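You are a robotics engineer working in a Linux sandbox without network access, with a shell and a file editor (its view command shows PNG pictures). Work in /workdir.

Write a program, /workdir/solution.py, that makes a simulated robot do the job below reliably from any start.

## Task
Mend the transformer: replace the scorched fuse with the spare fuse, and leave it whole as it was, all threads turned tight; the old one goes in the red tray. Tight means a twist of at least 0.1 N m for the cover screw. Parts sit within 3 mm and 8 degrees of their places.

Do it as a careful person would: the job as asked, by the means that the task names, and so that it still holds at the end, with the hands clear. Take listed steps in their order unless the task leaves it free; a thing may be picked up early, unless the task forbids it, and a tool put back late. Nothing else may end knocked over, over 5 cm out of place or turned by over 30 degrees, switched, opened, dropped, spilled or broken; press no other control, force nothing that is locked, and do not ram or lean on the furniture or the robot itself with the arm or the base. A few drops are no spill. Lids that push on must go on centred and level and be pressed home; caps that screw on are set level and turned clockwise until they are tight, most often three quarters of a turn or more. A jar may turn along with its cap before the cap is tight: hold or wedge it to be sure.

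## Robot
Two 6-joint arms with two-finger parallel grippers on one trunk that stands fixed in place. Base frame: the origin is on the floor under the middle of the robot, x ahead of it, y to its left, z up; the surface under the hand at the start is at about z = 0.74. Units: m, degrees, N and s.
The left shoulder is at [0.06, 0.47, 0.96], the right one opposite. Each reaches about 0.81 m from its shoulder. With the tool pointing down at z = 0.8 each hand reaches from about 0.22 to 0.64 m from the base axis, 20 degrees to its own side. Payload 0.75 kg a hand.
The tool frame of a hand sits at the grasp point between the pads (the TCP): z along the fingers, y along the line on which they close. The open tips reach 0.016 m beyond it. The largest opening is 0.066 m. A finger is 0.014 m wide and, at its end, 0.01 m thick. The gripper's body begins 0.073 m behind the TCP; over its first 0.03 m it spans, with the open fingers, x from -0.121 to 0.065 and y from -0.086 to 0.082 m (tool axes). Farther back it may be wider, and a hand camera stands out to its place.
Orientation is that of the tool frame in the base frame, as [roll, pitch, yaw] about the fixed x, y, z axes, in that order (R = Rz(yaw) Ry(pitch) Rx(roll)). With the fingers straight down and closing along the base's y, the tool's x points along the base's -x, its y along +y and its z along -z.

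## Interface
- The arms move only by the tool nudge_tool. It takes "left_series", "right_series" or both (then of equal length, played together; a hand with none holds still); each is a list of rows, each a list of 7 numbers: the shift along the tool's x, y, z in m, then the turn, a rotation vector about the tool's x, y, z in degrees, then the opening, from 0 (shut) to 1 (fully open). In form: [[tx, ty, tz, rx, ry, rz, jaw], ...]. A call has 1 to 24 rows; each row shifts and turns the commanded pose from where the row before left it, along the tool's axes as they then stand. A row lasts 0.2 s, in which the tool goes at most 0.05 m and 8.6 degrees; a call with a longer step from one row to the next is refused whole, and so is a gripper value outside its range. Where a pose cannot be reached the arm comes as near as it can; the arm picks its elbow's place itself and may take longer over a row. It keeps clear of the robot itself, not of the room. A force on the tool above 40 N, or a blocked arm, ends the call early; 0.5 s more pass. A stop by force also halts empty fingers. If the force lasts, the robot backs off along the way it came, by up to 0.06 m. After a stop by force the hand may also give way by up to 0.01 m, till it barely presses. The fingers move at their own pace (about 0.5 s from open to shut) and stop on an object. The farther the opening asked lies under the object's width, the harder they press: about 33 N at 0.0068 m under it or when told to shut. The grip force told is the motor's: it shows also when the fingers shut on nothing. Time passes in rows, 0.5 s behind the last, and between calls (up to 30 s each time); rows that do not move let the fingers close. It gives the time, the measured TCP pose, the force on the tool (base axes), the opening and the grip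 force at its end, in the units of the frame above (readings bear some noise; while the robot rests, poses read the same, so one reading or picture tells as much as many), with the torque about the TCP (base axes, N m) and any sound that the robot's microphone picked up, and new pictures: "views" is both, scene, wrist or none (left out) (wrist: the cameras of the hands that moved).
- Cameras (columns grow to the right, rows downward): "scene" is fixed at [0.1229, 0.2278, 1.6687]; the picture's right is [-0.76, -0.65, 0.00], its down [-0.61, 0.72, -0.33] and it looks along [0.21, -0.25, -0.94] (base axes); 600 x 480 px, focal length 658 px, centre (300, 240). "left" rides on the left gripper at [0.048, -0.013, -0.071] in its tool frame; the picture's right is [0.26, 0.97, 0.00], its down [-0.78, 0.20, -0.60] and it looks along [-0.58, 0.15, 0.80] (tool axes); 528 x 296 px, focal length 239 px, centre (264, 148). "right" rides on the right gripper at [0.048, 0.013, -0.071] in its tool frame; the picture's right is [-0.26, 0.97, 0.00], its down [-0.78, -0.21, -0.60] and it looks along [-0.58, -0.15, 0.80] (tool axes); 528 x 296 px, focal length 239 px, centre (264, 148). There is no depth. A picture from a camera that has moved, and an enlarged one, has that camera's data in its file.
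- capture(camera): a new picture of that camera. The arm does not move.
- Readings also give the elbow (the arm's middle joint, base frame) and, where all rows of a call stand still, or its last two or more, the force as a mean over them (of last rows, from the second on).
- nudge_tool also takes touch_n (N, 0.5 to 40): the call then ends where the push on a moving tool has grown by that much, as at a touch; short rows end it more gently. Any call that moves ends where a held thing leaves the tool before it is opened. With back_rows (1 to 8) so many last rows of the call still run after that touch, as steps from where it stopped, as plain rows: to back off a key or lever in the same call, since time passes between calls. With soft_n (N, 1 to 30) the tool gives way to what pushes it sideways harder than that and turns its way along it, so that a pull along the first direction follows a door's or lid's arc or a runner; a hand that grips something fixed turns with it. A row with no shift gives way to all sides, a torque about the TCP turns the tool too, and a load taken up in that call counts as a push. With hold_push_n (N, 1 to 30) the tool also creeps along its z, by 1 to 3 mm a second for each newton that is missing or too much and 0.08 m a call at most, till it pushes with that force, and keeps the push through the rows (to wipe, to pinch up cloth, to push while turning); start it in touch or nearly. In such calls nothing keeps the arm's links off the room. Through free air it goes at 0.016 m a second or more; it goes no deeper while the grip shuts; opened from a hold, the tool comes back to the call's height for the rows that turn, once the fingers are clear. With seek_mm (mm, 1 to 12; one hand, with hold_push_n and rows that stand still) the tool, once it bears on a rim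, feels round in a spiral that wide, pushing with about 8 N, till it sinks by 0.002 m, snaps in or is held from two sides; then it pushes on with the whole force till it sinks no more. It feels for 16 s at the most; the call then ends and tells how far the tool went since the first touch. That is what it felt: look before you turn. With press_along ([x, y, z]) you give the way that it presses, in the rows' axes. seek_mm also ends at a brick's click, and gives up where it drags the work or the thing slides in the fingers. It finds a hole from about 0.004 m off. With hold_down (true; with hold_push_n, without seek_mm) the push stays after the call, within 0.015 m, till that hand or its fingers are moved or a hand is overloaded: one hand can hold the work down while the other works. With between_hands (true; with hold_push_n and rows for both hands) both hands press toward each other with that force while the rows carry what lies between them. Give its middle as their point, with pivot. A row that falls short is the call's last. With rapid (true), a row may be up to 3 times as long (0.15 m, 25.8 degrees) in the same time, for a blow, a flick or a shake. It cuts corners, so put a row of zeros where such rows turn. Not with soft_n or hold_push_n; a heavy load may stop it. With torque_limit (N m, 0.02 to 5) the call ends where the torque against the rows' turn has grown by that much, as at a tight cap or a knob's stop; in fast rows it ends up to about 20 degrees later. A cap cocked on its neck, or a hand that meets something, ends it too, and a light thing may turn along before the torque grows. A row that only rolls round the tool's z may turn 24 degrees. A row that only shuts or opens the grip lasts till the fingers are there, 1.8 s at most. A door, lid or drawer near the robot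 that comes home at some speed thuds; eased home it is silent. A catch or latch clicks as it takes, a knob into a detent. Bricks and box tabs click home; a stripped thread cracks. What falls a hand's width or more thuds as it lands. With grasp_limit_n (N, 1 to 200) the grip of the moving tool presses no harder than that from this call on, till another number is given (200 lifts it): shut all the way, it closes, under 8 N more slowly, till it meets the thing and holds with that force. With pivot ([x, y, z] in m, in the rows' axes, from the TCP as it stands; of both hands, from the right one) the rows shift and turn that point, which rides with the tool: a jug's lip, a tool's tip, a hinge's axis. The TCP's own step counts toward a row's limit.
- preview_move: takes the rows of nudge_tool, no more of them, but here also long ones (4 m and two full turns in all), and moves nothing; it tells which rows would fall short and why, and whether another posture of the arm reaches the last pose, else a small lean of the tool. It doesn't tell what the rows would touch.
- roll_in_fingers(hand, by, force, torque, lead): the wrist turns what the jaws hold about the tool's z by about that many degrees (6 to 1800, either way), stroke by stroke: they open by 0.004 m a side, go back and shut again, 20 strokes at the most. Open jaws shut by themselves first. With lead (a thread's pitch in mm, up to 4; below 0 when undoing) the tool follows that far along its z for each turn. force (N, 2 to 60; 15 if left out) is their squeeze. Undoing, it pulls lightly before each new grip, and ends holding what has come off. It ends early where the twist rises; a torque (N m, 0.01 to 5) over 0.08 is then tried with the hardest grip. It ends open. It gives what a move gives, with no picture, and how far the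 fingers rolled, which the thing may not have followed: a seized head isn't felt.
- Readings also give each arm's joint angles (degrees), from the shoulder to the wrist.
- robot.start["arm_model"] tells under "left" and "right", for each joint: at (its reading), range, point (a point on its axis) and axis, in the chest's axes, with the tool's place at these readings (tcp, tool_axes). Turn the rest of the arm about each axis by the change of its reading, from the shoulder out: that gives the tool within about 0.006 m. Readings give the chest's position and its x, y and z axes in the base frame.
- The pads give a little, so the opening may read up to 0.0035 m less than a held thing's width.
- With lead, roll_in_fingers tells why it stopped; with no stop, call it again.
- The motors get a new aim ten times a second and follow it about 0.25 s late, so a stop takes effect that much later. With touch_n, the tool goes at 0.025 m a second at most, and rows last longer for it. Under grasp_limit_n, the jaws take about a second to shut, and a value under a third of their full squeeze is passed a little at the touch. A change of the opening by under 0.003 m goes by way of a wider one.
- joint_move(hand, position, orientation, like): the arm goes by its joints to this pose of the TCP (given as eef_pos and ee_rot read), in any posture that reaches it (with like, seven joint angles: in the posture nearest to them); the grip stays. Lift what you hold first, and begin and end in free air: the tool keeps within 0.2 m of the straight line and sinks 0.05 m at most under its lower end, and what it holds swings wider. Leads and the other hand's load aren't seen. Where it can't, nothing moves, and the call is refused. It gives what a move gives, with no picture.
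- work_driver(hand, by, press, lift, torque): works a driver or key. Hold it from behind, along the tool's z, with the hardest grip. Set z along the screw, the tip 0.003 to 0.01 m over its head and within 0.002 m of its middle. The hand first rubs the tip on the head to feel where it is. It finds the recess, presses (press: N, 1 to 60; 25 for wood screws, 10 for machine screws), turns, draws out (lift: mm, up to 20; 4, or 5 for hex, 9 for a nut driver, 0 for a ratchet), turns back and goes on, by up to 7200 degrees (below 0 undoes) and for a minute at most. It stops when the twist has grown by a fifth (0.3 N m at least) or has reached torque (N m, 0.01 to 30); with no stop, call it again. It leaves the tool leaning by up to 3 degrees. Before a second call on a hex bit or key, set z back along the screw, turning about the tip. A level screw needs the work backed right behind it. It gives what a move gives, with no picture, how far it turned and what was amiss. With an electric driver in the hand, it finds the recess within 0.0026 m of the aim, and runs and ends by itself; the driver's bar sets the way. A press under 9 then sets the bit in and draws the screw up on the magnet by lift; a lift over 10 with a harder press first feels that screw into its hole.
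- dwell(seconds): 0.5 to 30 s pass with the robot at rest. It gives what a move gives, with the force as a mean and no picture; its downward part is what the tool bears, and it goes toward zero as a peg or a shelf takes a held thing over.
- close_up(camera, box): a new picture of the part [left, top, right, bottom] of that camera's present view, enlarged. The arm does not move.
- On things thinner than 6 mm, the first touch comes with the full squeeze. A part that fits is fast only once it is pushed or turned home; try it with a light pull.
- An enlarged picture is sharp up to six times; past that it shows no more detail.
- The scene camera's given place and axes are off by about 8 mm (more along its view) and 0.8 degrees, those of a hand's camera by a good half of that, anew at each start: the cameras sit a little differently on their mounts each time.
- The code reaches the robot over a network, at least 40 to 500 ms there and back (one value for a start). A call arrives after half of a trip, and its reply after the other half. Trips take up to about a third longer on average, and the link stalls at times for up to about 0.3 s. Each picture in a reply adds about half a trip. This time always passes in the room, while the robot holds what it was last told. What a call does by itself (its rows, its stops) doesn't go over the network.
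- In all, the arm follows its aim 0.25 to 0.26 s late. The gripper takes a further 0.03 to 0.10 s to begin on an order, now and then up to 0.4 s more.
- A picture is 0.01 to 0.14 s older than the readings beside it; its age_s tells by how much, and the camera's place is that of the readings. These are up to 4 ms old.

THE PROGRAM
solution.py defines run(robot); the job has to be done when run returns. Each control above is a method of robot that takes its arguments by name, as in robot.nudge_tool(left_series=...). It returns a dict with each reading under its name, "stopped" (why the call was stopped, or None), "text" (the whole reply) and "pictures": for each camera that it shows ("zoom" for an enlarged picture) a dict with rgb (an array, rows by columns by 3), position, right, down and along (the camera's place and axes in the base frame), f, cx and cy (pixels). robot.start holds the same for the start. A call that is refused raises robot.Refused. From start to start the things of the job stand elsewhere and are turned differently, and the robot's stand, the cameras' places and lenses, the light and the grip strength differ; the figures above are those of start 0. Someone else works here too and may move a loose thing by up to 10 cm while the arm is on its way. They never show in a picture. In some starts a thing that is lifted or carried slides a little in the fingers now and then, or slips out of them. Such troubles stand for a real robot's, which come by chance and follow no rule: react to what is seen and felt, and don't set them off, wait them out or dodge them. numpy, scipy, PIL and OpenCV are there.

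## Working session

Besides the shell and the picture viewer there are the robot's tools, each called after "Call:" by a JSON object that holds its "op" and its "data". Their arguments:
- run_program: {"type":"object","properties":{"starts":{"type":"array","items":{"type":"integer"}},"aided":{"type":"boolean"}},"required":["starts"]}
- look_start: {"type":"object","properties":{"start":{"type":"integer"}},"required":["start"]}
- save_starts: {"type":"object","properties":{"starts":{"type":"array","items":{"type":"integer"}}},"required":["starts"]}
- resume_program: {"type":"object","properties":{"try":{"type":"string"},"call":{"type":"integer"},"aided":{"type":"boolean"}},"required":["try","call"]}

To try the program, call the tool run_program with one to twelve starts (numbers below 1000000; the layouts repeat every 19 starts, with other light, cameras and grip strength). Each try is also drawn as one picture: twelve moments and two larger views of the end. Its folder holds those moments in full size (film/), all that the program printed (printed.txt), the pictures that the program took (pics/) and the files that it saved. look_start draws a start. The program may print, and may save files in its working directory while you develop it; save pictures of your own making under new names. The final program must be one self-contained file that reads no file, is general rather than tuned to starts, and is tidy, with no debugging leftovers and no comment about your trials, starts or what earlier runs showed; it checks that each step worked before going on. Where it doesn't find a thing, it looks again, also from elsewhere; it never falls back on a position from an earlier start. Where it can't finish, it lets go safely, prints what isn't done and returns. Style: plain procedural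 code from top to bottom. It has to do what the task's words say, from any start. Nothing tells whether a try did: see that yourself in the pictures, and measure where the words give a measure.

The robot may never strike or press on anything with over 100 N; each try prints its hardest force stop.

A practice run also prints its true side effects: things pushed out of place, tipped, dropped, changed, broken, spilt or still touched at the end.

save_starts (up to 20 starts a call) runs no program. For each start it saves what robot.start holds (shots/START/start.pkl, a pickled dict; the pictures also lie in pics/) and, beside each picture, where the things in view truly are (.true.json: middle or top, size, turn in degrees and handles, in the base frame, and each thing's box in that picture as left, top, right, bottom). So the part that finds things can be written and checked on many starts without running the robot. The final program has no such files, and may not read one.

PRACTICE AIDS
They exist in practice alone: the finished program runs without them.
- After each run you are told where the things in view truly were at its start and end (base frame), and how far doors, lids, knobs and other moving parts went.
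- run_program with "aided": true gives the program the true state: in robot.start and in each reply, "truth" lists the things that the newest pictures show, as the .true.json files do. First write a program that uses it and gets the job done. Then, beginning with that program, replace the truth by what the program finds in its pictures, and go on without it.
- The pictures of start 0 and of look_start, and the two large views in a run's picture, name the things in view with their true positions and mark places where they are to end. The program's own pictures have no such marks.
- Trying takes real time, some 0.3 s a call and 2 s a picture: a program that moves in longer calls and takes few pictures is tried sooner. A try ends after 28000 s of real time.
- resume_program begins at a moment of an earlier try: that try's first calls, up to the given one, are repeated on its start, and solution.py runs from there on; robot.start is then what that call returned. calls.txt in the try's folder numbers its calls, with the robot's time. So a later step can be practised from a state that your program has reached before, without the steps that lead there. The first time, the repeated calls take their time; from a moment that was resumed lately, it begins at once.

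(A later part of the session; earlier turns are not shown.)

```bash
cd /workdir; cat src/10_geom.py src/20_models.py src/30_vision.py
```

```text
"""Replace the transformer's scorched fuse with the spare one and close it again."""
import cv2
import numpy as np
from scipy.spatial import ConvexHull
from scipy.spatial.transform import Rotation

TABLE = 0.74
MM = 0.001
HANDS = ("left", "right")
S = {}  # the robot, its newest readings and what is known of the table

inv = np.linalg.inv
norm = np.linalg.norm


class Failed(Exception):
    """A step could not be completed."""


# ---------------------------------------------------------------- poses (4 x 4 matrices)

def rot(vector):
    return Rotation.from_rotvec(vector).as_matrix()


def rotvec(R):
    return Rotation.from_matrix(R).as_rotvec()


def frame(R=None, p=(0, 0, 0)):
    T = np.eye(4)
    T[:3, 3] = p
    if R is not None:
        T[:3, :3] = R
    return T


def shift(x=0.0, y=0.0, z=0.0):
    return frame(p=(x, y, z))


def turn(x=0.0, y=0.0, z=0.0):
    """A turn given as a rotation vector in degrees."""
    return frame(rot(np.radians([x, y, z])))


def twist(x):
    return frame(rot(x[3:]), x[:3])


def untwist(T):
    return np.r_[T[:3, 3], rotvec(T[:3, :3])]


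def at(T, points):
    return np.asarray(points) @ T[:3, :3].T + T[:3, 3]


def unit(v):
    return v / np.maximum(norm(v, axis=-1, keepdims=True), 1e-12)


def wrap(degrees):
    return (degrees + 180) % 360 - 180


def heading(T):
    return np.degrees(np.arctan2(T[1, 0], T[0, 0]))


def lean(T):
    return np.degrees(np.arccos(min(1.0, abs(T[2, 2]))))


def level(xy, z, yaw):
    return shift(xy[0], xy[1], z) @ turn(z=yaw)


DOWN = turn(x=180)  # fingers down, the tool's x along the frame's x


# ---------------------------------------------------------------- shapes of the things (mm)

WARMTH = {"brass": 2, "copper": 2, "wood": 2, "red": 3, "orange": 3, "blue": -2}
LIGHTNESS = {"black": 0, "iron": 1, "plate": 2, "metal": 2, "white": 4}


def corners(x0, x1, y0, y1, z0, z1, r=0.0):
    (x0, x1), (y0, y1) = sorted((x0, x1)), sorted((y0, y1))
    return np.array([[x, y, z] for x in (x0 + r, x1 - r) for y in (y0 + r, y1 - r) for z in (z0 + r, z1 - r)])


def prism(r, z0, z1, sides=20):
    angles = np.arange(sides) * 2 * np.pi / sides
    return np.array([[r * np.cos(a), r * np.sin(a), z] for a in angles for z in (z0, z1)])


def solid(points, stuff, r=0.0, outlined=True):
    """The convex hull of the points, rounded off by r."""
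    planes = np.unique(ConvexHull(points * MM).equations.round(7), axis=0)
    planes[:, 3] -= r * MM
    return dict(points=points * MM, planes=planes, stuff=stuff, r=r * MM, outlined=outlined)


def block(x0, x1, y0, y1, z0, z1, stuff, r=0.0, outlined=True):
    return solid(corners(x0, x1, y0, y1, z0, z1, r), stuff, r, outlined)


def rounded_plan(x, y, r, z0, z1):
    return np.vstack([prism(r, z0, z1, 12) + [sx * (x - r), sy * (y - r), 0] for sx in (1, -1) for sy in (1, -1)])


def placed(model, T, **changes):
    return [dict(part, points=at(T, part["points"]), planes=part["planes"] @ inv(T), **changes) for part in model]


def finger_tip(width, side, length):
    return np.array([[x + dx * d, side * (width / MM / 2 + y + dy * d), 16 - d] for d in (0, length)
                     for x, dx in ((8.9, 0.206), (-0.9, -0.312)) for y, dy in ((0, 0.077), (1.45, 0.431))]) * MM


# The transformer's frame: origin in the middle of the seated cover's top, x toward the terminal block.
SEAT = shift(37.4 * MM, 0, -28 * MM)  # the fuse in its clips
COVER = [block(-65.5, 65.5, -27, 27, -55, 0, "blue", 1.5)]
HEAD = [solid(np.r_[prism(5.5, 2.2, 2.8), prism(4, 2.8, 4)], "metal")]  # of the cover screw, less its mirroring side
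BASE = [block(-68, 96, -29, 29, -60, -55, "plate"),
        solid(np.r_[corners(-62.5, 62.5, -23.5, 23.5, -55, -49), corners(-60.3, 60.3, -21.3, 21.3, -49, -47)], "black"),
        solid(prism(5.7, -47, -3, 6), "brass"),
        block(-57.6, -11.2, -9, 9, -47, -8, "iron"),
        block(-53, -17, -21, 21, -45, -17, "copper", 6, outlined=False),
        block(73, 92, -22, 22, -55, -42, "white", outlined=False)]
for end in (1, -1):
    BASE += [block(37.4 + end * 10.2, 37.4 + end * 22.8, -8.1, 8.1, -47, -33, "white", 0.6),
             block(37.4 + end * 19.85, 37.4 + end * 21.75, -7.5, 7.5, -33, -26.3, "brass", 0.3),
             block(37.4 + end * 11.8, 37.4 + end * 20.3, 5.65, 7.5, -33, -26.3, "brass", 0.3),
             block(37.4 + end * 11.8, 37.4 + end * 20.3, -5.65, -7.5, -33, -26.3, "brass", 0.3)]
FUSE = [solid(prism(r, x0, x1)[:, [2, 0, 1]], stuff)
        for r, x0, x1, stuff in ((5.0, -10.4, 10.4, "white"), (5.3, 10.4, 19, "metal"), (5.3, -19, -10.4, "metal"))]
SCORCHED = [solid(prism(5.2, -19, 19)[:, [2, 0, 1]], "black")]
BOARD = [block(-27.3, 62.7, -20, 20, -24, -12, "wood")]  # the fuse rest, from the middle of the fuse on it
TRAY = [solid(rounded_plan(55, 40, 10, -24, 0), "red")]
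STAND = [block(-40, 40, -40, 40, -66, 0, "wood")]


# ---------------------------------------------------------------- pictures

def nominal_mount(hand):
    side = 1 if hand == "right" else -1
    right, along = np.array([-0.2560 * side, 0.9667, 0]), np.array([-0.5762, -0.1526 * side, 0.8029])
    axes = Rotation.from_matrix(np.c_[right, np.cross(along, right), along]).as_matrix()
    return frame(axes, (0.048, 0.013 * side, -0.071))


def pixels(view, points):
    """Where points given in the camera's frame lie in the picture."""
    return points[..., :2] / np.maximum(points[..., 2:], 0.004) * view["f"] + [view["cx"] - 0.5, view["cy"] - 0.5]


def project(view, points):
    return pixels(view, at(inv(view["camera"]), points))


def ground(view, uv, z):
    """Where the ray through a pixel meets the height z."""
    ray = view["camera"][:3, :3] @ [(uv[0] + 0.5 - view["cx"]) / view["f"], (uv[1] + 0.5 - view["cy"]) / view["f"], 1]
    eye = view["camera"][:3, 3]
    return eye + ray * (z - eye[2]) / min(ray[2], -1e-3)


def sample(image, uv):
    grid = np.asarray(uv, np.float32).reshape(-1, uv.shape[-2], 2)
    values = cv2.remap(image, grid[..., 0], grid[..., 1], cv2.INTER_LINEAR, borderMode=cv2.BORDER_REPLICATE)
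    return values.reshape(uv.shape[:-1] + image.shape[2:])


def fill_hull(mask, uv):
    cv2.fillConvexPoly(mask, cv2.convexHull(np.round(uv).clip(-1e4, 1e4).astype(np.int32)), 1)


def make_view(picture, camera, tool=None, width=0.0):
    """A picture with its colours scaled so that the table is a grey of 1, and with the fingers masked."""
    view = dict(rgb=picture["rgb"], f=picture["f"], cx=picture["cx"], cy=picture["cy"], camera=camera, tool=tool)
    rgb = cv2.GaussianBlur(picture["rgb"].astype(np.float32), (0, 0), 0.8)
    few = rgb[::4, ::4].reshape(-1, 3)
    total = few.sum(1).clip(1)
    greyish = (abs(few[:, 0] - few[:, 2]) < 0.11 * total) & (total > 150) & (total < 690)
    colour = rgb / (np.median(few[greyish], 0) if greyish.sum() > 200 else np.float32(110))
    view["colour"] = colour
    view["traits"] = np.dstack([0.7 * colour[..., 0] + 0.3 * colour[..., 1] - colour[..., 2], 0.6 * colour.mean(2)])
    hidden = np.zeros(rgb.shape[:2], np.uint8)
    if tool is not None:
        for side in (1, -1):
            fill_hull(hidden, project(view, at(tool, finger_tip(width, side, 62))))
    view["hidden"] = cv2.dilate(hidden, np.ones((7, 7), np.uint8))
    return view


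def in_sight(view, uv):
    rows, columns = view["hidden"].shape
    seen = (uv[:, 0] > 3) & (uv[:, 0] < columns - 4) & (uv[:, 1] > 3) & (uv[:, 1] < rows - 4)
    seen[seen] = view["hidden"][uv[seen, 1].astype(int), uv[seen, 0].astype(int)] == 0
    return seen


def outward(normals, points):
    """Picture normals at points of the camera's frame, as directions square to the line of sight."""
    return np.c_[normals, -(normals * points[:, :2]).sum(1) / points[:, 2]]


def silhouette(view, T, part, spacing):
    """Points on the outline of one part, which T takes to the camera's frame, and their picture normals."""
    V = part["points"]
    C = at(T, V)
    uv = pixels(view, C)
    hull = cv2.convexHull(uv.astype(np.float32), returnPoints=False).ravel()
    a, b = hull, np.roll(hull, -1)
    length = norm(uv[b] - uv[a], axis=1)
    count = np.minimum(length / spacing + 0.7, 60).astype(int) * (np.minimum(C[a, 2], C[b, 2]) > 0.005)
    count *= np.minimum(a, b) < part.get("free_corners", len(V))
    edge = np.repeat(np.arange(len(a)), count)
    along = (np.arange(len(edge)) - (np.cumsum(count) - count)[edge] + 0.5) / count[edge]
    points = V[a][edge] + along[:, None] * (V[b] - V[a])[edge]
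    normals = unit(uv[b] - uv[a])[edge][:, ::-1] * [1, -1]
    return points + part["r"] * unit(outward(normals, at(T, points))) @ T[:3, :3], normals


def first_hit(model, eye, rays):
    """Which part each ray meets first; -1 for none."""
    nearest, index = np.full(len(rays), np.inf), np.full(len(rays), -1)
    for i, part in enumerate(model):
        slope = rays @ part["planes"][:, :3].T
        t = -(part["planes"][:, :3] @ eye + part["planes"][:, 3]) / np.where(abs(slope) < 1e-12, 1e-12, slope)
        enter, leave = np.where(slope < 0, t, 0).max(1), np.where(slope >= 0, t, np.inf).min(1)
        hit = (enter < leave) & (enter < nearest)
        nearest[hit], index[hit] = enter[hit], i
    return index


def contours(view, X, model, spacing=3.0, everywhere=False):
    """The edges that the model shows at the pose X: points, picture normals and the change of warmth
    and lightness to be expected across them (zeros where any change will do)."""
    T = inv(view["camera"]) @ X
    outlines = [(i, *silhouette(view, T, part, spacing)) for i, part in enumerate(model) if part["outlined"]]
    owner = np.concatenate([np.full(len(points), i) for i, points, _ in outlines])
    points, normals = np.vstack([o[1] for o in outlines]), np.vstack([o[2] for o in outlines])
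    C = at(T, points)
    side, eye = unit(outward(normals, C)), inv(T)[:3, 3]
    inner = first_hit(model, eye, (C - 0.3 * MM * side) @ T[:3, :3])
    outer = first_hit(model, eye, (C + 0.8 * MM * side) @ T[:3, :3])
    warm = np.array([WARMTH.get(part["stuff"], 0) for part in model] + [0])
    light = np.array([LIGHTNESS.get(part["stuff"], 2) for part in model] + [2])
    warmer, lighter = np.sign(warm[inner] - warm[outer]), np.sign(light[inner] - light[outer])
    expected = np.c_[warmer, lighter * (warmer == 0)]
    keep = (inner == owner) & (expected.any(1) | (outer < 0))
    if not everywhere:
        keep &= in_sight(view, pixels(view, C))
    return points[keep], normals[keep], expected[keep]


def contrast(inside, outside, expected, light=None):
    change = (inside - outside) / (((inside + outside)[..., 1:] / 2 if light is None else light) + 0.3)
    return np.where(expected.any(-1), (change * expected).sum(-1), norm(change, axis=-1))


def find_edges(view, uv, normals, expected, reach):
    """The offset along each normal to the best edge within reach (px), and its strength."""
    t = np.arange(-np.ceil(reach) - 1, np.ceil(reach) + 1.01, 0.5)
    values = sample(view["traits"], uv[:, None] + normals[:, None] * t[:, None])
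    g, t = contrast(values[:, :-4], values[:, 4:], expected[:, None], values[..., 1:].mean(1, keepdims=True)), t[2:-2]
    i, k = np.arange(len(uv)), np.argmax(g * (1 - 0.5 * (t / reach) ** 2), 1).clip(1, len(t) - 2)
    for _ in range(2):
        k = (k + (g[i, k + 1] > g[i, k]) - (g[i, k - 1] > g[i, k]).astype(int)).clip(1, len(t) - 2)
    a, b, c = g[i, k - 1], g[i, k], g[i, k + 1]
    offset = t[k] + 0.5 * np.clip(0.5 * (a - c) / np.minimum(a - 2 * b + c, -1e-9), -1, 1)
    return offset, b * (b >= np.maximum(a, c))


def fit(views, model, guess, spread, reaches=(8, 5, 3, 2, 2), edges=contours):
    """Move the model from the guess until its edges lie on those of the views.

    spread: how far the guess may be off (m and degrees, along and about the model's axes).
    Returns the pose and the share of the model's edges that were found."""
    prior = np.diag(1 / np.r_[spread[:3], np.radians(spread[3:])] ** 2)
    X, found, total = guess, 0, 0
    for reach in reaches:
        matches, total = [], 0
        for view in views:
            points, normals, expected = edges(view, X, model)
            total += len(points)
            if len(points):
                zoom = max(1, view["f"] / 240) ** (0.8 if reach > 3 else 0.4) if view["tool"] is not None else 1
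                uv = project(view, at(X, points))
                offset, strength = find_edges(view, uv, normals, expected, reach * zoom)
                k = strength > 0.03
                uv = uv + offset[:, None] * normals
                matches.append((view, points[k], normals[k], uv[k], zoom, np.minimum(strength[k] / 0.12, 1)))
        for _ in range(4):
            A, b, found = prior.copy(), -prior @ untwist(inv(guess) @ X), 0
            for view, points, normals, uv, zoom, weight in matches:
                T = inv(view["camera"]) @ X
                C = at(T, points)
                miss = ((uv - pixels(view, C)) * normals).sum(1) / zoom
                slope = (outward(normals, C) * view["f"] / zoom / C[:, 2:]) @ T[:3, :3]
                J = np.c_[slope, np.cross(points, slope)]
                w = weight / (1 + (miss / (0.3 * reach)) ** 2) ** 2 * min(1, 3 / reach)
                A += J.T @ (J * w[:, None])
                b += J.T @ (w * miss)
                found += (abs(miss) < 0.9).sum()
            X = X @ twist(np.linalg.solve(A, b))
    return X, found / max(total, 20)


def search(view, model, guess, radius, yaws=(0,), scales=(1,)):
    """Try the model at the given turns all around the guess; returns the best pose and its score."""
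    centre = np.vstack([part["points"] for part in model]).mean(0)
    C = at(inv(view["camera"]) @ guess, centre)
    if C[2] < 0.02:
        return guess, 0.0
    span = radius * view["f"] / C[2]
    step = max(1.5, span / 14)
    grid = np.arange(-span, span + 0.1, step)
    offsets = np.array([(u, v) for u in grid for v in grid if np.hypot(u, v) <= span + 0.1])
    traits = cv2.GaussianBlur(view["traits"], (0, 0), 0.4 * step)
    visible = cv2.copyMakeBorder(1 - view["hidden"][1:-1, 1:-1], 1, 1, 1, 1, cv2.BORDER_CONSTANT).astype(np.float32)
    size = np.ptp(project(view, at(guess, np.vstack([part["points"] for part in model]))), axis=0).max()
    eye, best = view["camera"][:3, 3], (0.0, guess, offsets[0] * 0)
    for yaw in yaws:
        for scale in scales:
            X = guess @ shift(*centre) @ turn(z=yaw) @ shift(*-centre)
            X = shift(*(at(X, centre) - eye) * (1 / scale - 1)) @ X
            points, normals, expected = contours(view, X, model, max(2.0, size / 30), everywhere=True)
            if len(points) < 6:
                continue
            uv = project(view, at(X, points)) + offsets[:, None]
            g = contrast(sample(traits, uv - step * normals), sample(traits, uv + step * normals), expected)
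            g = np.clip(g / 0.2, -0.5, 1) * np.where(expected.any(1), 1, 0.4)
            score = (g * sample(visible, uv)).mean(1)
            if score.max() > best[0]:
                best = (score.max(), X, offsets[score.argmax()])
    score, X, offset = best
    middle = at(X, centre)
    return shift(*ground(view, project(view, middle) + offset, middle[2]) - middle) @ X, score


def finger_edges(view, X, model):
    T = inv(view["camera"]) @ X
    points, normals = (np.vstack(a) for a in zip(*[silhouette(view, T, part, 3.0) for part in model]))
    return points, normals, np.tile([0, -1], (len(points), 1))


def calibrate(pictures, hand, width):
    """The hand camera's place on the gripper, from where the fingertips show in its pictures."""
    mount = nominal_mount(hand)
    view = make_view(dict(pictures[0], rgb=np.mean([p["rgb"] for p in pictures], 0)), mount)
    tips = [dict(points=finger_tip(width, side, 22), r=0.0, free_corners=4) for side in (1, -1)]
    points, normals, expected = finger_edges(view, np.eye(4), tips)
    uv = project(view, points)
    offsets = np.array([(u, v) for u in range(-28, 29, 2) for v in range(-28, 29, 2)])
    C, fits = at(inv(mount), points).mean(0), []
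    for scale in (0.88, 0.92, 0.96, 1, 1.04, 1.08, 1.12):
        moved = (uv - uv.mean(0)) * scale + uv.mean(0) + offsets[:, None]
        g = contrast(sample(view["traits"], moved - 2 * normals), sample(view["traits"], moved + 2 * normals), expected)
        du, dv = offsets[np.minimum(g, 0.2).mean(1).argmax()]
        guess = shift(*mount[:3, :3] @ ((C + np.array([du, dv, 0]) * C[2] / view["f"]) / scale - C))
        fits.append(fit([view], tips, guess, [6 * MM] * 3 + [0.3] * 3, (5, 4, 3, 2, 2), finger_edges))
    X, share = max(fits, key=lambda f: f[1])
    return inv(X) @ mount, share
```

```bash
cd /workdir; cat src/40_detect.py src/50_arm.py src/60_plan.py
```

```text
# ---------------------------------------------------------------- finding things by colour and shape

# z: height of the model's origin; area: of the thing seen from above (m^2); period: of its symmetry (degrees)
THINGS = {"cover": dict(model=COVER, colour="blue", z=TABLE + 60 * MM, area=0.0071, period=180),
          "tray": dict(model=TRAY, colour="red", z=TABLE + 24 * MM, area=0.0088, period=180),
          "rest": dict(model=BOARD + FUSE, colour="wood", z=TABLE + 24 * MM, area=0.0032, period=360),
          "stand": dict(model=STAND, colour="wood", z=TABLE + 66 * MM, area=0.0064, period=90),
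          "base": dict(model=BASE, colour="dark", z=TABLE + 60 * MM, area=0.005, period=360),
          "spare": dict(model=FUSE, colour="white", z=TABLE + 5.3 * MM, area=0.0002, period=180),
          "scorched": dict(model=SCORCHED, colour="dark", z=TABLE + 5.3 * MM, area=0.0004, period=180)}


def colour_mask(view, name):
    c = view["colour"]
    total = c.sum(2) + 0.15
    r, g, b = (c[..., i] / total for i in range(3))
    if name == "dark":
        return (total < 1.9) & (b - r < 0.04)
    if name == "white":
        return (c.min(2) > 1.25 * cv2.blur(c.mean(2), (61, 61))) & (abs(r - b) < 0.06)
    if name == "blue":
        return b - r > 0.075
    if name == "red":
        return (r - g > 0.14) & (g - b < 0.09)
    return (r - b > 0.085) & (r - g < 0.16) & (g - b > 0.035)


def on_table(point):
    return 0.1 < point[0] < 0.75 and abs(point[1]) < 0.7


def shape_mask(view, X, parts):
    mask = np.zeros_like(view["hidden"])
    for part in parts:
        fill_hull(mask, project(view, at(X, part["points"])))
    return mask


def colour_match(view, X, model, mask):
    """How well the colour fills the thing's outline and stops there, from 0 to 1."""
    shape = shape_mask(view, X, model[:1])
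    free = (view["hidden"] == 0) & (shape_mask(view, X, model[1:]) == 0)
    inside = (shape > 0) & free
    ring = (cv2.dilate(shape, np.ones((13, 13), np.uint8)) > cv2.dilate(shape, np.ones((7, 7), np.uint8))) & free
    if inside.sum() < 30 or ring.sum() < 30:
        return 0.0
    return mask[inside].mean() * max(0.0, 1 - 2 * mask[ring].mean())


def sightings(view, name):
    """Every place where the view may show the thing, as (score, pose)."""
    thing = THINGS[name]
    model, mask = thing["model"], colour_mask(view, thing["colour"])
    middle = model[0]["points"].mean(0)
    count, _, stats, centres = cv2.connectedComponentsWithStats(
        cv2.morphologyEx(mask.astype(np.uint8), cv2.MORPH_OPEN, np.ones((3, 3), np.uint8)))
    found = []
    for i in range(1, count):
        spot = ground(view, centres[i], thing["z"] + middle[2])
        C = at(inv(view["camera"]), spot)
        size = stats[i, cv2.CC_STAT_AREA] * (C[2] / view["f"]) ** 2 / thing["area"]
        if not on_table(spot) or not 0.2 < size < 3.5:
            continue
        X, _ = search(view, model, shift(*spot - middle), 0.03, range(0, thing["period"], 12))
        X, share = fit([view], model, X, [0.02, 0.02, 0.008, 2, 2, 15], (6, 4, 3, 2))
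        seen = len(contours(view, X, model)[0]) / max(1, len(contours(view, X, model, everywhere=True)[0]))
        found.append((share * np.sqrt(seen) * colour_match(view, X, model, mask), X))
    return found


# ---------------------------------------------------------------- the arms

JOINTS = [0, 1, 3, 4, 5, 6]
SLACK = np.radians([0.22, 1.65, 0.5, 0.15, 0.3, 0.22])  # how far friction lets each joint's aim reverse unanswered
OPEN, AJAR, NARROW, SHUT = 1.0, 0.4, 0.3, 0.0
TIPS = 16 * MM  # from the TCP to the fingertips


def reading(hand, name):
    return S["now"][f"{hand}_{name}"]


def read_pose(hand):
    return frame(Rotation.from_euler("xyz", reading(hand, "ee_rot"), degrees=True).as_matrix(), reading(hand, "eef_pos"))


def tool(hand):
    """The tool's pose, corrected for what is known of the joints' zero errors."""
    return advanced(read_pose(hand), jacobian(hand) @ S["zero"][hand])


def width(hand):
    return reading(hand, "gripper_width")


def push(hand):
    """The upward force on the tool."""
    return reading(hand, "force")[2]


def heard(word):
    return any(word in line for line in S["sounds"])


def shoulder(hand):
    return np.array(S["model"][hand]["point"][1]) + S["now"]["chest position"]


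def bearing(hand, point):
    """The direction from the shoulder to a point (degrees)."""
    d = point[:2] - shoulder(hand)[:2]
    return np.degrees(np.arctan2(d[1], d[0]))


def wrist_roll(hand, T):
    """The last joint's angle at this pose of the tool."""
    return wrap(180 + bearing(hand, T[:3, 3]) - heading(T))


def stretch(hand, T):
    """How far the wrist is from the shoulder; the arm is straight at 0.61 m."""
    return norm(at(T, [0, 0, -0.2]) - shoulder(hand))


def within_reach(hand, T, limit=0.575):
    """The pose, leaned outward about the TCP as far as it takes to reach it."""
    a = np.radians(bearing(hand, T[:3, 3]))
    for angle in range(0, 46):
        leaned = frame(turn(angle * np.sin(a), -angle * np.cos(a))[:3, :3] @ T[:3, :3], T[:3, 3])
        if stretch(hand, leaned) <= limit:
            break
    return leaned


def jacobian(hand):
    model, T, points, axes = S["model"][hand], np.eye(4), [], []
    for j in JOINTS:
        point, axis = np.array(model["point"][j]), unit(np.array(model["axis"][j]))
        points.append(at(T, point))
        axes.append(T[:3, :3] @ axis)
        T = T @ shift(*point) @ turn(*axis * (reading(hand, "joint angles")[j] - model["at"][j])) @ shift(*-point)
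    return np.r_[np.cross(axes, at(T, model["tcp"]) - np.array(points)).T, np.transpose(axes)]


def gap(A, B):
    """From pose A to pose B, in the base frame's axes."""
    return np.r_[B[:3, 3] - A[:3, 3], rotvec(B[:3, :3] @ A[:3, :3].T)]


def advanced(T, d):
    return frame(rot(d[3:]) @ T[:3, :3], T[:3, 3] + d[:3])


def between(A, B, step=0.04, degrees=8.0):
    """Poses from A (left out) to B, no farther apart than a row may go."""
    d = gap(A, B)
    n = max(1, int(np.ceil(max(norm(d[:3]) / step, np.degrees(norm(d[3:])) / degrees))))
    return [advanced(A, d * k / n) for k in range(1, n + 1)]


def play(hand, path, **options):
    """Run through (pose, opening) pairs, the poses being relative to the hand's present aim.
    Returns why the arm stopped early, or None."""
    T, rows = np.eye(4), []
    for B, opening in path:
        x = untwist(inv(T) @ B)
        row = np.r_[x[:3].round(4), np.degrees(x[3:]).round(1)]
        T = T @ twist(np.r_[row[:3], np.radians(row[3:])])
        rows.append([*map(float, row), round(float(opening), 3)])
    S["sounds"] = []
    for i in range(0, len(rows), 24):
        S["now"] = S["robot"].nudge_tool(**{hand + "_series": rows[i:i + 24]}, **options)
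        S["jaw"][hand] = rows[i:i + 24][-1][6]
        S["sounds"] += [line for line in S["now"]["text"].split("\n") if "heard" in line]
        if S["now"]["stopped"]:
            say("STOPPED", S["now"]["stopped"])  #D
            break
    return S["now"]["stopped"]


def set_jaws(hand, opening, rows=2, **options):
    return play(hand, [(np.eye(4), opening)] * rows, **options)


def move(hand, goal, opening=None, via=(), step=0.04, rest=1, take_up=1.0, **options):
    """Take the hand from where it is measured to be to the goal, making up for the joints' friction."""
    opening = S["jaw"][hand] if opening is None else opening
    start, J = read_pose(hand), jacobian(hand)
    stations = [start] + [advanced(T, -J @ S["zero"][hand]) for T in (*via, goal)]
    wanted = np.linalg.solve(J, gap(*stations[-2:]))
    extra = (np.sign(wanted) * SLACK / 2 - S["slack"][hand]) * np.clip(abs(wanted) / np.radians(0.1), 0, 1) * take_up
    stations[-1] = advanced(stations[-1], J @ extra)
    poses = [T for A, B in zip(stations, stations[1:]) for T in between(A, B, step)]
    stopped = play(hand, [(inv(start) @ T, opening) for T in poses + poses[-1:] * rest], **options)
    done = np.linalg.solve(J, gap(stations[-2], read_pose(hand)))
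    note(move=np.degrees([S["slack"][hand], wanted, extra, done]), hand=hand, stretch=stretch(hand, start), F=reading(hand, "force"))  #D
    slack = np.clip(S["slack"][hand] + wanted + extra - done, -SLACK / 2, SLACK / 2)
    S["slack"][hand] = np.where(abs(done) > np.radians(0.3), np.sign(done) * SLACK / 2, slack)
    return stopped


def settle(hand, goal, within=1 * MM, tries=3, opening=None):
    """Close in on the goal in free air; the height counts half."""
    for _ in range(tries):
        d = gap(tool(hand), goal)
        if norm(d[:3] * [1, 1, 0.5]) < within and norm(d[3:]) < np.radians(0.8):
            break
        move(hand, goal, opening, take_up=1.0 if norm(d[:3]) > 5 * MM else 0.7)


def hand_view(hand, picture=None):
    picture = picture or S["robot"].capture(camera=hand)["pictures"][hand]
    return make_view(picture, tool(hand) @ S["mount"][hand], tool(hand), width(hand))


def close_view(hand, point, size):
    """An enlarged picture about a point, at least size (m) high."""
    C = at(inv(tool(hand) @ S["mount"][hand]), point)
    lens = S["lens"][hand]
    full = np.array([lens["cx"], lens["cy"]])
    half = full * np.clip(size / 2 * lens["f"] / C[2] / full[1], 1 / 6, 1)
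    middle = np.clip(pixels(lens, C), half, 2 * full - half)
    box = [int(round(b)) for b in (*(middle - half), *(middle + half))]
    return hand_view(hand, S["robot"].close_up(camera=hand, box=box)["pictures"]["zoom"])


def straighten(hand, X):
    """X is the seen pose of a thing that stands level: put its lean down to the wrist's zero errors."""
    before, axes = tool(hand), jacobian(hand)[3:5, 3:5]
    error = np.cross(X[:3, 2], [0, 0, 1])[:2]
    S["zero"][hand][3:5] += np.linalg.solve(axes.T @ axes + 0.01 * np.eye(2), axes.T @ error)
    X = tool(hand) @ inv(before) @ X
    return level(X[:2, 3], X[2, 3], heading(X))


def locate(view, model, guess, radius, tilt=1.0, heave=4 * MM):
    """Search round the guess, then fit; returns the pose and the share of its edges found."""
    X, _ = search(view, model, guess, radius, (-4, 0, 4))
    X, share = fit([view], model, X, [max(radius, 4 * MM)] * 2 + [heave, tilt, tilt, 4])
    say("locate", share, off(guess, X)); note(model=model, X=X)  #D
    return X, share


# ---------------------------------------------------------------- keeping clear of things

# Boxes round each thing, in its own frame: x from, x to, half the width, height above the table
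BOXES = {"base": [(-0.068, 0.096, 0.029, 0.06)],
         "cover": [(-0.066, 0.066, 0.027, 0.062)],
         "tray": [(-0.055, 0.055, 0.04, 0.024)],
         "rest": [(-0.028, 0.063, 0.02, 0.03)],
         "stand": [(-0.04, 0.04, 0.04, 0.066), (-0.022, 0.022, 0.022, 0.215)],
         "spare": [(-0.019, 0.019, 0.006, 0.011)],
         "scorched": [(-0.019, 0.019, 0.006, 0.011)]}
OUTLINE = np.array([(-121, -25), (-121, 25), (-30, 86), (30, 86), (65, 35), (65, -35), (30, -86), (-30, -86)]) * MM
BODY = np.array([[*scale * (a + t * (b - a)), -z] for a, b in zip(OUTLINE, np.roll(OUTLINE, 1, 0)) for t in (0, 0.33, 0.67)
                 for scale, z in ((0.6, 0.073), (1, 0.073), (1, 0.12), (1, 0.17))])
FINGERS = np.vstack([finger_tip(0.026, side, length) for side in (1, -1) for length in (30, 60)])
COVER_RIM = np.array([[x, y, -55] for x in np.linspace(-66, 66, 7) for y in (-27, 0, 27)]) * MM
NOTHING = np.zeros((0, 3))


def room(points, ignore=()):
    """The least distance from the points to the things on the table."""
    least = 1.0
    for name, X in S["place"].items():
        if name not in ignore:
            x, y, z = at(inv(level(X[:2, 3], TABLE, heading(X))), points).T
            for x0, x1, half, top in BOXES[name]:
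                out = np.c_[np.maximum(x0 - x, x - x1), abs(y) - half, z - top]
                least = min(least, (norm(out.clip(0), axis=1) + out.max(1).clip(None, 0)).min())
    return least


def arm_points(hand, T, load=NOTHING):
    """Points on the gripper, on its load and under the forearm."""
    wrist, root = at(T, [0, 0, -0.2]), shoulder(hand)
    along = unit(wrist - root)
    bend = np.sqrt(max(0.0, 0.306 ** 2 - (stretch(hand, T) / 2) ** 2))
    elbow = (wrist + root) / 2 + bend * unit([0, 0, 1] - along[2] * along)
    forearm = wrist + np.linspace(0, 1, 8)[:, None] * (elbow - wrist) - [0, 0, 0.04]
    return np.r_[at(T, np.r_[BODY, FINGERS, load]), forearm]


def ease(hand, T, ignore=()):
    """The hand's room at a pose, less a toll for a stretched arm and a wound-up wrist; below 0 it is no use."""
    reach, roll = stretch(hand, T), abs(wrist_roll(hand, T))
    if reach > 0.592 or roll > 150:
        return -reach - roll / 1000
    return min(room(arm_points(hand, T), ignore), 0.04) - 0.4 * max(0.0, reach - 0.555) - roll * 3e-5


def best_grip(hand, name, grip, ignore=()):
    """The grip (the tool's pose in the thing's frame) or its half-turned twin, whichever comes easier."""
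    return max((grip, turn(z=180) @ grip), key=lambda G: ease(hand, S["place"][name] @ G, (name, *ignore)))


def fuse_grip(pitch=0):
    """Fingers across the fuse's middle; a pitch leans the wrist back along the fuse for more reach."""
    return DOWN @ turn(y=-pitch) @ shift(-pitch * 0.13 * MM, 0, -11.5 * MM)


COVER_GRIP = shift(z=-3 * MM) @ DOWN


def free_spots(hand):
    """Points in the hand's reach on the strip of table that the things stand on, and the strip's limits."""
    xs = [at(S["place"][name], [x, y, 0])[0] for name in ("base", "tray", "rest")
          for x0, x1, half, _ in BOXES[name] for x in (x0, x1) for y in (half, -half)]
    near, far = np.clip(min(xs), 0.21, 0.31), max(xs)
    grid = np.array([(x, y) for x in np.arange(near + 0.02, far - 0.02, 0.01) for y in np.arange(-0.5, 0.5, 0.015)])
    reach = norm(grid - shoulder(hand)[:2], axis=1)
    return grid[(reach > 0.25) & (reach < 0.59)], near, far


def detour(xy):
    """A toll for a spot that is far from the base or behind the screwdriver."""
    base, stand = (S["place"][name][:2, 3] for name in ("base", "stand"))
    return 0.05 * norm(xy - base) + 0.15 * max(0.0, 0.15 - norm(np.linspace(base, xy, 8) - stand, axis=1).min())


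def parking_place(hand, grip):
    """Where to stand the cover: with room round it, close to the base and out of the way of the fuses."""
    spots, near, far = free_spots(hand)
    tray, options = S["place"]["tray"][:2, 3], []
    for xy in spots:
        if room(np.array([[*xy, TABLE]]), ["cover"]) < 0.035:
            continue
        for swing in range(-90, 91, 15):
            X = level(xy, TABLE + 55 * MM, heading(S["place"]["cover"]) + swing)
            rim = at(X, COVER_RIM)
            if near - 0.005 < rim[:, 0].min() and rim[:, 0].max() < far + 0.01:
                toll = detour(xy) + 0.06 * max(0.0, 0.25 - norm(xy - tray)) + 3e-5 * abs(swing)
                options.append((min(room(rim, ["cover"]), 0.045) - toll, toll, X))
    options.sort(key=lambda option: -option[0])
    rated = [(min(score, ease(hand, X @ grip, ["cover"]) + 0.005 - toll), X) for score, toll, X in options[:1000]]
    if not rated:
        raise Failed("there is no room to put the cover down")
    say("parking", max(r[0] for r in rated), len(options))  #D
    return max(rated, key=lambda option: option[0])[1]


def relay_place(hand, other, pitch, name):
    """Where a fuse can lie for one hand to take it upright and the other at the pitch: (ease, pose)."""
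    best = (-9.0, None)
    for xy in free_spots(hand)[0]:
        toll = detour(xy) + 0.5 * max(0.0, 0.055 - room(np.array([[*xy, TABLE]]), [name]))
        if 0.04 - toll > best[0] and norm(xy - shoulder(other)[:2]) < 0.7:
            for swing in (0, 30, -30):
                X = level(xy, TABLE + 5.3 * MM, bearing(other, xy) + 180 + swing)
                score = ease(other, X @ fuse_grip(pitch), [name])
                if score - toll > best[0]:
                    score = min(score, max(ease(hand, X @ turn(z=flip) @ fuse_grip(), [name]) for flip in (0, 180)))
                    best = max(best, (score - toll, X), key=lambda option: option[0])
    return best


def release_pose(hand, held):
    """The easiest pose from which a fuse, held so, drops well inside the tray: (ease, pose)."""
    tray, options = S["place"]["tray"], []
    for x, y in [(x, y) for x in (0, -0.022, 0.022) for y in (0, -0.01, 0.01)]:
        point = at(tray, [x, y, 6 * MM])
        for roll in (0, -30, 30, -60, 60):
            for limit in (0.56, 0.575, 0.588):
                upright = level(point[:2], point[2], bearing(hand, point) + 180 - roll) @ DOWN
                T = within_reach(hand, upright, limit - 0.01) @ shift(*-held[:3, 3])
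                options.append((ease(hand, T, ["tray", "scorched"]) - 0.3 * np.hypot(x, y) - 2e-4 * lean(T), T))
    return max(options, key=lambda option: option[0])


def raised(T, z):
    return shift(z=max(0.0, z - T[2, 3])) @ T


def crossing(hand, A, B):
    """Poses from A to B, with the wrist turning the way that its range allows."""
    swing = bearing(hand, B[:3, 3]) - bearing(hand, A[:3, 3]) + wrist_roll(hand, A) - wrist_roll(hand, B)
    first, last = (gap(level(T[:2, 3], T[2, 3], heading(T)) @ DOWN, T) for T in (A, B))
    poses = []
    for t in np.linspace(0, 1, int(max(norm(B[:3, 3] - A[:3, 3]) / 0.038, abs(swing) / 7.5)) + 2):
        p = A[:3, 3] + t * (B[:3, 3] - A[:3, 3])
        upright = level(p[:2], p[2], heading(A) + t * swing) @ DOWN
        poses.append(within_reach(hand, advanced(upright, first + t * (last - first)), 0.588))
    return poses


def travel(hand, goal, opening=None, load=NOTHING, ignore=()):
    """Up, across and down to the goal, no higher than the things on the way make it needful."""
    routes = []
    for z in np.arange(0.80, 1.03, 0.02):
        route = crossing(hand, raised(tool(hand), z), raised(goal, z))
        space = min(room(arm_points(hand, T, load), ignore) for T in route)
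        routes.append((min(space, 0.025) - 0.03 * z, route))
        if space >= 0.025:
            break
    route = max(routes, key=lambda option: option[0])[1]
    say("travel", hand, goal[:3, 3], "z", min(T[2, 3] for T in route), "room", max(r[0] for r in routes) + 0.024)  #D
    if norm(route[-1][:3, 3] - goal[:3, 3]) < MM:
        route = route[:-1]
    if move(hand, within_reach(hand, goal, 0.594), opening, via=route):
        raise Failed(f"the {hand} arm was stopped on its way: {S['now']['stopped']}")


def stand_by(hand):
    point = np.array([0.25, 0.36 if hand == "left" else -0.36])
    travel(hand, level(point, 1.05, bearing(hand, point) + 180) @ DOWN)
```

```bash
cd /workdir; cat src/65_look.py src/70_screw.py src/75_cover.py
```

```text
# ---------------------------------------------------------------- keeping track of the things

def scene_view():
    picture = S["robot"].capture(camera="scene")["pictures"]["scene"]
    axes = Rotation.from_matrix(np.c_[picture["right"], picture["down"], picture["along"]]).as_matrix()
    return make_view(picture, frame(axes, picture["position"]))


def holding(hand):
    return S["jaw"][hand] == SHUT and width(hand) > 4 * MM


def recognise(name, views):
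    """Note where the views show the thing; False if they do not."""
    seen = [sighting for view in views for sighting in sightings(view, name)]
    score, X = max(seen, key=lambda s: s[0], default=(0.0, None))
    say("recognise", name, sorted((round(s[0], 2) for s in seen), reverse=True)[:6], X if X is None else X[:3, 3])  #D
    if score < 0.5:
        return False
    note(model=THINGS[name]["model"], X=X)  #D
    middle = np.mean([Y[:3, 3] for s, Y in seen if s > 0.7 * score and norm(Y[:2, 3] - X[:2, 3]) < 0.06], 0)
    yaw, period = heading(X), THINGS[name]["period"]
    if name in S["place"]:
        yaw += period * round((heading(S["place"][name]) - yaw) / period)
    S["place"][name] = level(middle[:2], middle[2], yaw)
    return True


def survey(names):
    """Look the table over with every free hand and the fixed camera until all these things are found."""
    hands = [hand for hand in HANDS if not holding(hand)]
    for x, z, pitch, ys in ((0.3, 1.08, 22, (0.32, 0.12)), (0.36, 1.02, 30, (0.42, 0.2))):
        for hand in HANDS:
            stand_by(hand)
        views = [scene_view()]
        for hand in hands:
            shots = []
            for y in ys:
                pose = shift(x, y if hand == "left" else -y, z) @ turn(y=pitch) @ turn(z=180) @ DOWN
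                travel(hand, within_reach(hand, pose), OPEN)
                shots.append((S["robot"].capture(camera=hand)["pictures"][hand], tool(hand)))
            if hand not in S["mount"]:
                pictures = [S["robot"].start["pictures"][hand]] + [picture for picture, _ in shots]
                S["mount"][hand], share = calibrate(pictures, hand, width(hand))
                say("mount", hand, share, off(nominal_mount(hand), S["mount"][hand]))  #D
            views += [make_view(picture, T @ S["mount"][hand], T, width(hand)) for picture, T in shots]
            stand_by(hand)
        names = [name for name in names if not recognise(name, views)]
        if not names:
            return
    raise Failed("cannot find the " + " or the ".join(names))


def approach(hand, name, grip):
    """Bring the open hand over the thing, following it if it has been moved."""
    for _ in range(4):
        before = S["place"][name]
        travel(hand, within_reach(hand, shift(z=0.1) @ before @ grip @ shift(x=0.04)), OPEN)
        if not recognise(name, [hand_view(hand)]):
            survey([name])
        elif norm(S["place"][name][:2, 3] - before[:2, 3]) < 0.05:
            return
    raise Failed(f"cannot get a good look at the {name}")


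def pinpoint(hand, name, model, radius, view=None, square_up=False, heave=4 * MM):
    """Fix the pose of a thing from close by. With square_up it also serves as a level for the wrist."""
    X, share = locate(view or hand_view(hand), model, S["place"][name], radius, 3.0 if square_up else 0.5, heave)
    if share < 0.5:
        raise Failed(f"the {name} is not where it was")
    S["place"][name] = straighten(hand, X) if square_up else level(X[:2, 3], X[2, 3], heading(X))
    return S["place"][name]


def head_edges(view, X, model):
    points, normals = silhouette(view, inv(view["camera"]) @ X, model[0], 3.0)
    seen = in_sight(view, project(view, at(X, points)))
    return points[seen], normals[seen], np.tile([1, 0], (seen.sum(), 1))


def find_head(hand, rise):
    """An enlarged view of the screw's head, and where it shows there if taken to stand this high."""
    guess = S["place"]["cover"] @ shift(z=rise)
    view = close_view(hand, guess[:3, 3], 0.036)
    starts = [guess @ shift(x, y) for x in (-3 * MM, 0, 3 * MM) for y in (-3 * MM, 0, 3 * MM)]
    X, share = max((fit([view], HEAD, X, [3 * MM, 3 * MM, 2 * MM, 0.1, 0.1, 0.1], (5, 3, 2, 2), head_edges) for X in starts),
                   key=lambda f: f[1])
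    note(model=HEAD, X=X)  #D
    if share < 0.4:
        raise Failed("the cover screw is not to be seen")
    return view, X


def cross_angle(hand, rise):
    """The angle of the cross in the screw's head against the cover, from 0 to 90 degrees."""
    view, X = find_head(hand, rise)
    angles = np.radians(np.arange(0, 360, 3))
    star = np.array([[[r * np.cos(a), r * np.sin(a), 4 * MM] for a in angles] for r in np.arange(1.2, 2.9, 0.4) * MM])
    best = (-9.0, 0)
    for x in np.linspace(-0.6, 0.6, 5) * MM:
        for y in np.linspace(-0.6, 0.6, 5) * MM:
            light = np.log(sample(view["traits"], project(view, at(X, star + [x, y, 0])))[..., 1] + 0.05).mean(0)
            depth = np.minimum(np.roll(light, 11), np.roll(light, -11)) - light
            arms = sum(np.roll(depth, k) for k in (-2, -1, 0, 1, 2)).reshape(4, 30).mean(0)
            best = max(best, (arms.max(), 3 * arms.argmax()))
    say("cross", best[0], (best[1] + heading(X)) % 90, off(S["place"]["cover"] @ shift(z=rise), X)[:3], tr("screw"))  #D
    return best[1]


def screw_rise(hand):
    """How far the screw's head stands above the cover, seen from along the cover."""
    grip = best_grip(hand, "cover", COVER_GRIP, ["base"])
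    travel(hand, within_reach(hand, S["place"]["cover"] @ shift(z=0.045) @ grip @ shift(x=0.045), 0.588), OPEN)
    cover = pinpoint(hand, "cover", COVER, 0.012, square_up=True)
    view, X = find_head(hand, 3 * MM)
    eye, top = (at(inv(cover), point) for point in (view["camera"][:3, 3], at(X, [0, 0, 3 * MM])))
    ray = top - eye
    rise = eye[2] - ray[2] * (eye[:2] @ ray[:2]) / (ray[:2] @ ray[:2]) - 3 * MM
    say("rise", rise * 1e3, tr("screw", "cover"))  #D
    return rise


# ---------------------------------------------------------------- the cover screw

STILL = np.eye(4)
PITCH, THREAD = 1 * MM, 6 * MM  # the lead of a turn, and how far the screw goes into its post


def over_screw(hand, roll, height=0.0):
    """The fingertips at this height above the cover, round the screw, with the wrist at this angle."""
    point = S["place"]["cover"][:3, 3]
    return level(point[:2], point[2] + TIPS + height, 180 + bearing(hand, point) - roll) @ DOWN


def stroke_range(hand):
    """The wrist angles between which the gripper swings clear of the screwdriver."""
    rolls = np.arange(-160, 161, 10)
    space = np.array([min(0.045, room(arm_points(hand, over_screw(hand, r)), ["cover", "base"])) for r in rolls])
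    options = [(space[i:i + n + 1].min() + 1e-3 * n - 2e-5 * abs(rolls[i] + 5 * n), rolls[i], rolls[i + n])
               for n in (24, 21, 15, 12) for i in range(len(rolls) - n)]
    say("stroke range", max(options))  #D
    return max(options)[1:]


def spin(degrees, opening, step=22, start=STILL):
    n = int(np.ceil(abs(degrees) / step))
    return [(start @ turn(z=degrees * k / n), opening) for k in range(1, n + 1)]


def come_to_screw(hand, end):
    """Bring the hand over the screw, with the wrist at that end of its range; returns the range."""
    approach(hand, "cover", best_grip(hand, "cover", COVER_GRIP, ["base"]))
    S["rise"] = np.clip(screw_rise(hand), 0, THREAD)
    rolls = stroke_range(hand)
    travel(hand, over_screw(hand, rolls[end], 0.045), OPEN)
    pinpoint(hand, "cover", screwed_cover(), 0.012, square_up=True)
    pinpoint(hand, "cover", screwed_cover(), 0.004)
    move(hand, over_screw(hand, rolls[end], 0.016), AJAR)
    pinpoint(hand, "cover", screwed_cover(), 0.004, heave=0.5 * MM)
    S["cross"] = cross_angle(hand, S["rise"])
    return rolls


def screwed_cover():
    return COVER + placed(HEAD, shift(z=S["rise"]))


def grip_head(hand, roll):
    """Lower the fingertips round the head to just above the cover and shut them; False if they miss."""
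    goal = over_screw(hand, roll, 0.5 * MM + max(0.0, S["rise"] - 2 * MM) / 3)
    settle(hand, shift(z=9 * MM) @ goal, 2 * MM, 2, AJAR)
    for k in range(4):
        move(hand, goal, AJAR, step=0.01, take_up=1.0 if k == 0 else 0.5)
        miss = -gap(tool(hand), goal)
        say("land", off(goal, tool(hand))[:3], st(hand))  #D
        if norm(miss[:2]) < 2.5 * MM and (miss[2] < 0.8 * MM or push(hand) > 9):
            break
    if norm(miss[:2]) > 4 * MM or miss[2] > 2 * MM:
        return False
    play(hand, [(STILL, 0.3), (STILL, 0.2), (STILL, SHUT)])
    return 7.5 * MM < width(hand) < 12 * MM


def stroke(hand, roll, degrees, step=22, **options):
    """Turn the screw once by the wrist (clockwise above 0), let go, wind back and look. Returns how far the
    fingers turned with the head between them, how far its cross stayed behind, and whether the twist stopped them."""
    gripped = grip_head(hand, roll)
    before, stopped = reading(hand, "joint angles")[6], None
    if gripped:
        stopped = play(hand, [(STILL, SHUT)] * 2 + spin(degrees, SHUT, step), hold_push_n=5, **options)
    turned = reading(hand, "joint angles")[6] - before
    held = gripped and width(hand) > 7.5 * MM
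    say("stroke", gripped, turned, st(hand), tr("screw", "base"))  #D
    eased, lifted = shift(z=-0.5 * MM * max(0.0, push(hand))), shift(z=-0.028)
    play(hand, [(eased, S["jaw"][hand]), (eased, AJAR), (eased, AJAR), (lifted, AJAR)] + spin(-turned, AJAR, start=lifted))
    S["slack"][hand][1] = -SLACK[1] / 2
    S["place"]["base"] = pinpoint(hand, "cover", screwed_cover(), 0.006, heave=0.3 * MM)
    cross, S["cross"] = S["cross"], cross_angle(hand, S["rise"])
    lag = abs(wrap(4 * (cross - S["cross"] - turned))) / 4
    if held and lag < 20:
        S["rise"] = np.clip(S["rise"] - turned / 360 * PITCH, 0, THREAD)
    say("lag", lag, "rise", S["rise"] * 1e3)  #D
    return abs(turned) * held, lag, held and "torque" in (stopped or "")


def loosen_screw(hand):
    """Undo the screw until it is out of its thread; it stays standing in the cover's hole."""
    low, high = come_to_screw(hand, 1)
    left = max(THREAD - S["rise"], 2 * MM) / PITCH * 360 + 400
    for _ in range(5000 // (high - low)):
        turned, lag, _ = stroke(hand, high, low - high)
        left -= turned * (lag < 20)
        if left < 0:
            break
    if screw_rise(hand) < THREAD - 1.5 * MM:
        raise Failed("the cover screw does not come loose")


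def tighten_screw(hand):
    """Run the screw in until a twist beyond the one asked for is felt, it turns no more and its head is down."""
    low, high = come_to_screw(hand, 0)
    running, felt = True, False
    for _ in range(32):
        if running and S["rise"] > 1.2 * MM:
            turned, lag, _ = stroke(hand, low, high - low)
            running = S["rise"] > 3 * MM or (turned > 0 and lag < 20)
        elif not felt:
            felt = stroke(hand, low, 120, step=5.5, torque_limit=0.13)[2]
        else:
            turned, lag, _ = stroke(hand, low, 45, step=4)
            if turned > 40 and lag > 30:
                break
            felt = turned < 40 or lag > 8
    else:
        raise Failed("the cover screw does not get tight")
    if screw_rise(hand) > 2 * MM:
        raise Failed("the cover screw sticks before it is down")


# ---------------------------------------------------------------- the cover

def rise_by(hand, height, opening=None):
    """Straight up, as far as the arm allows."""
    move(hand, within_reach(hand, shift(z=height) @ tool(hand), 0.594), opening, step=0.015)


def check_grip(hand, name, least):
    if width(hand) < least:
        S["lost"].add(name)
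        raise Failed(f"the {name} slipped out of the fingers")


def cover_in_hand(hand, held):
    """The cover's pose in the tool's frame, starting from the one it had."""
    check_grip(hand, "cover", 0.048)
    X, share = fit([hand_view(hand)], COVER, tool(hand) @ held, [5 * MM, 0.5 * MM, 3 * MM, 1, 4, 1.5])
    say("cover in hand", share, off(tool(hand) @ held, X), st(hand), tr("cover")); note(model=COVER, X=X)  #D
    return inv(tool(hand)) @ X if share > 0.5 else held


def take_cover(hand):
    """Grip the cover across its middle and lift it clear; returns its pose in the tool's frame."""
    grip = best_grip(hand, "cover", COVER_GRIP, ["base"])
    approach(hand, "cover", grip)
    grip = best_grip(hand, "cover", COVER_GRIP, ["base"])
    travel(hand, S["place"]["cover"] @ shift(z=0.05) @ grip, OPEN)
    X = pinpoint(hand, "cover", COVER, 0.012, square_up=True)
    settle(hand, X @ shift(z=0.028) @ grip, 1.5 * MM)
    X = pinpoint(hand, "cover", COVER, 0.004)
    move(hand, X @ grip, step=0.012)
    X = pinpoint(hand, "cover", COVER, 0.004)
    play(hand, [(STILL, 0.85), (STILL, SHUT)])
    held = cover_in_hand(hand, inv(tool(hand)) @ X)
    say("took cover", off(inv(grip), held))  #D
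    rise_by(hand, 0.03)
    rise_by(hand, 0.037)
    return cover_in_hand(hand, held)


def set_cover(hand, held, X, ignore):
    """Carry the cover to the pose X, lower it until it bears and let go."""
    travel(hand, X @ shift(z=0.075) @ inv(held), load=at(held, COVER_RIM), ignore=ignore)
    held = cover_in_hand(hand, held)
    settle(hand, X @ shift(z=0.064) @ inv(held), 1.5 * MM)
    for z in (0.04, 0.018, 0.011, 0.003):
        move(hand, X @ shift(z=z) @ inv(held), step=0.012)
        say("lower", off(X, tool(hand) @ held), st(hand))  #D
        check_grip(hand, "cover", 0.048)
        if push(hand) > 14:
            break
    if (inv(X) @ tool(hand) @ held)[2, 3] > 0.012:
        rise_by(hand, 0.06)
        return False
    play(hand, [(STILL, SHUT)] * 6, hold_push_n=3)
    say("bears", off(X, tool(hand) @ held), st(hand))  #D
    S["place"]["cover"] = X
    play(hand, [(STILL, 0.85), (STILL, OPEN)])
    rise_by(hand, 0.045)
    return True


def open_transformer(hand):
    """Lift the cover, with the loose screw in it, and stand it on the table."""
    held = take_cover(hand)
    for _ in range(3):
        spot = parking_place(hand, inv(held))
        spot[2, 3] = S["place"]["base"][2, 3] - 5 * MM
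        if set_cover(hand, held, spot, ["cover"]):
            pinpoint(hand, "cover", COVER, 0.012)
            say("parked", tr("cover", "base", "screw"))  #D
            return
    raise Failed("the cover cannot be put down")


def close_transformer(hand):
    """Put the cover back; it is home when it sits level at its old height with the screw standing in the post."""
    held = take_cover(hand)
    if not set_cover(hand, held, S["place"]["base"], ["cover"]):
        set_cover(hand, held, parking_place(hand, inv(held)), ["cover"])
        raise Failed("the cover does not go down over the base")
    X, share = locate(hand_view(hand), COVER, S["place"]["base"], 0.012, tilt=3)
    error = untwist(inv(S["place"]["base"]) @ X)
    pinpoint(hand, "cover", COVER, 0.012)
    say("closed", error * K, tr("cover", "base", "screw"))  #D
    if abs(error[2]) > 3 * MM or norm(error[3:5]) > np.radians(3) or screw_rise(hand) < 3 * MM:
        raise Failed("the cover does not sit right")
```

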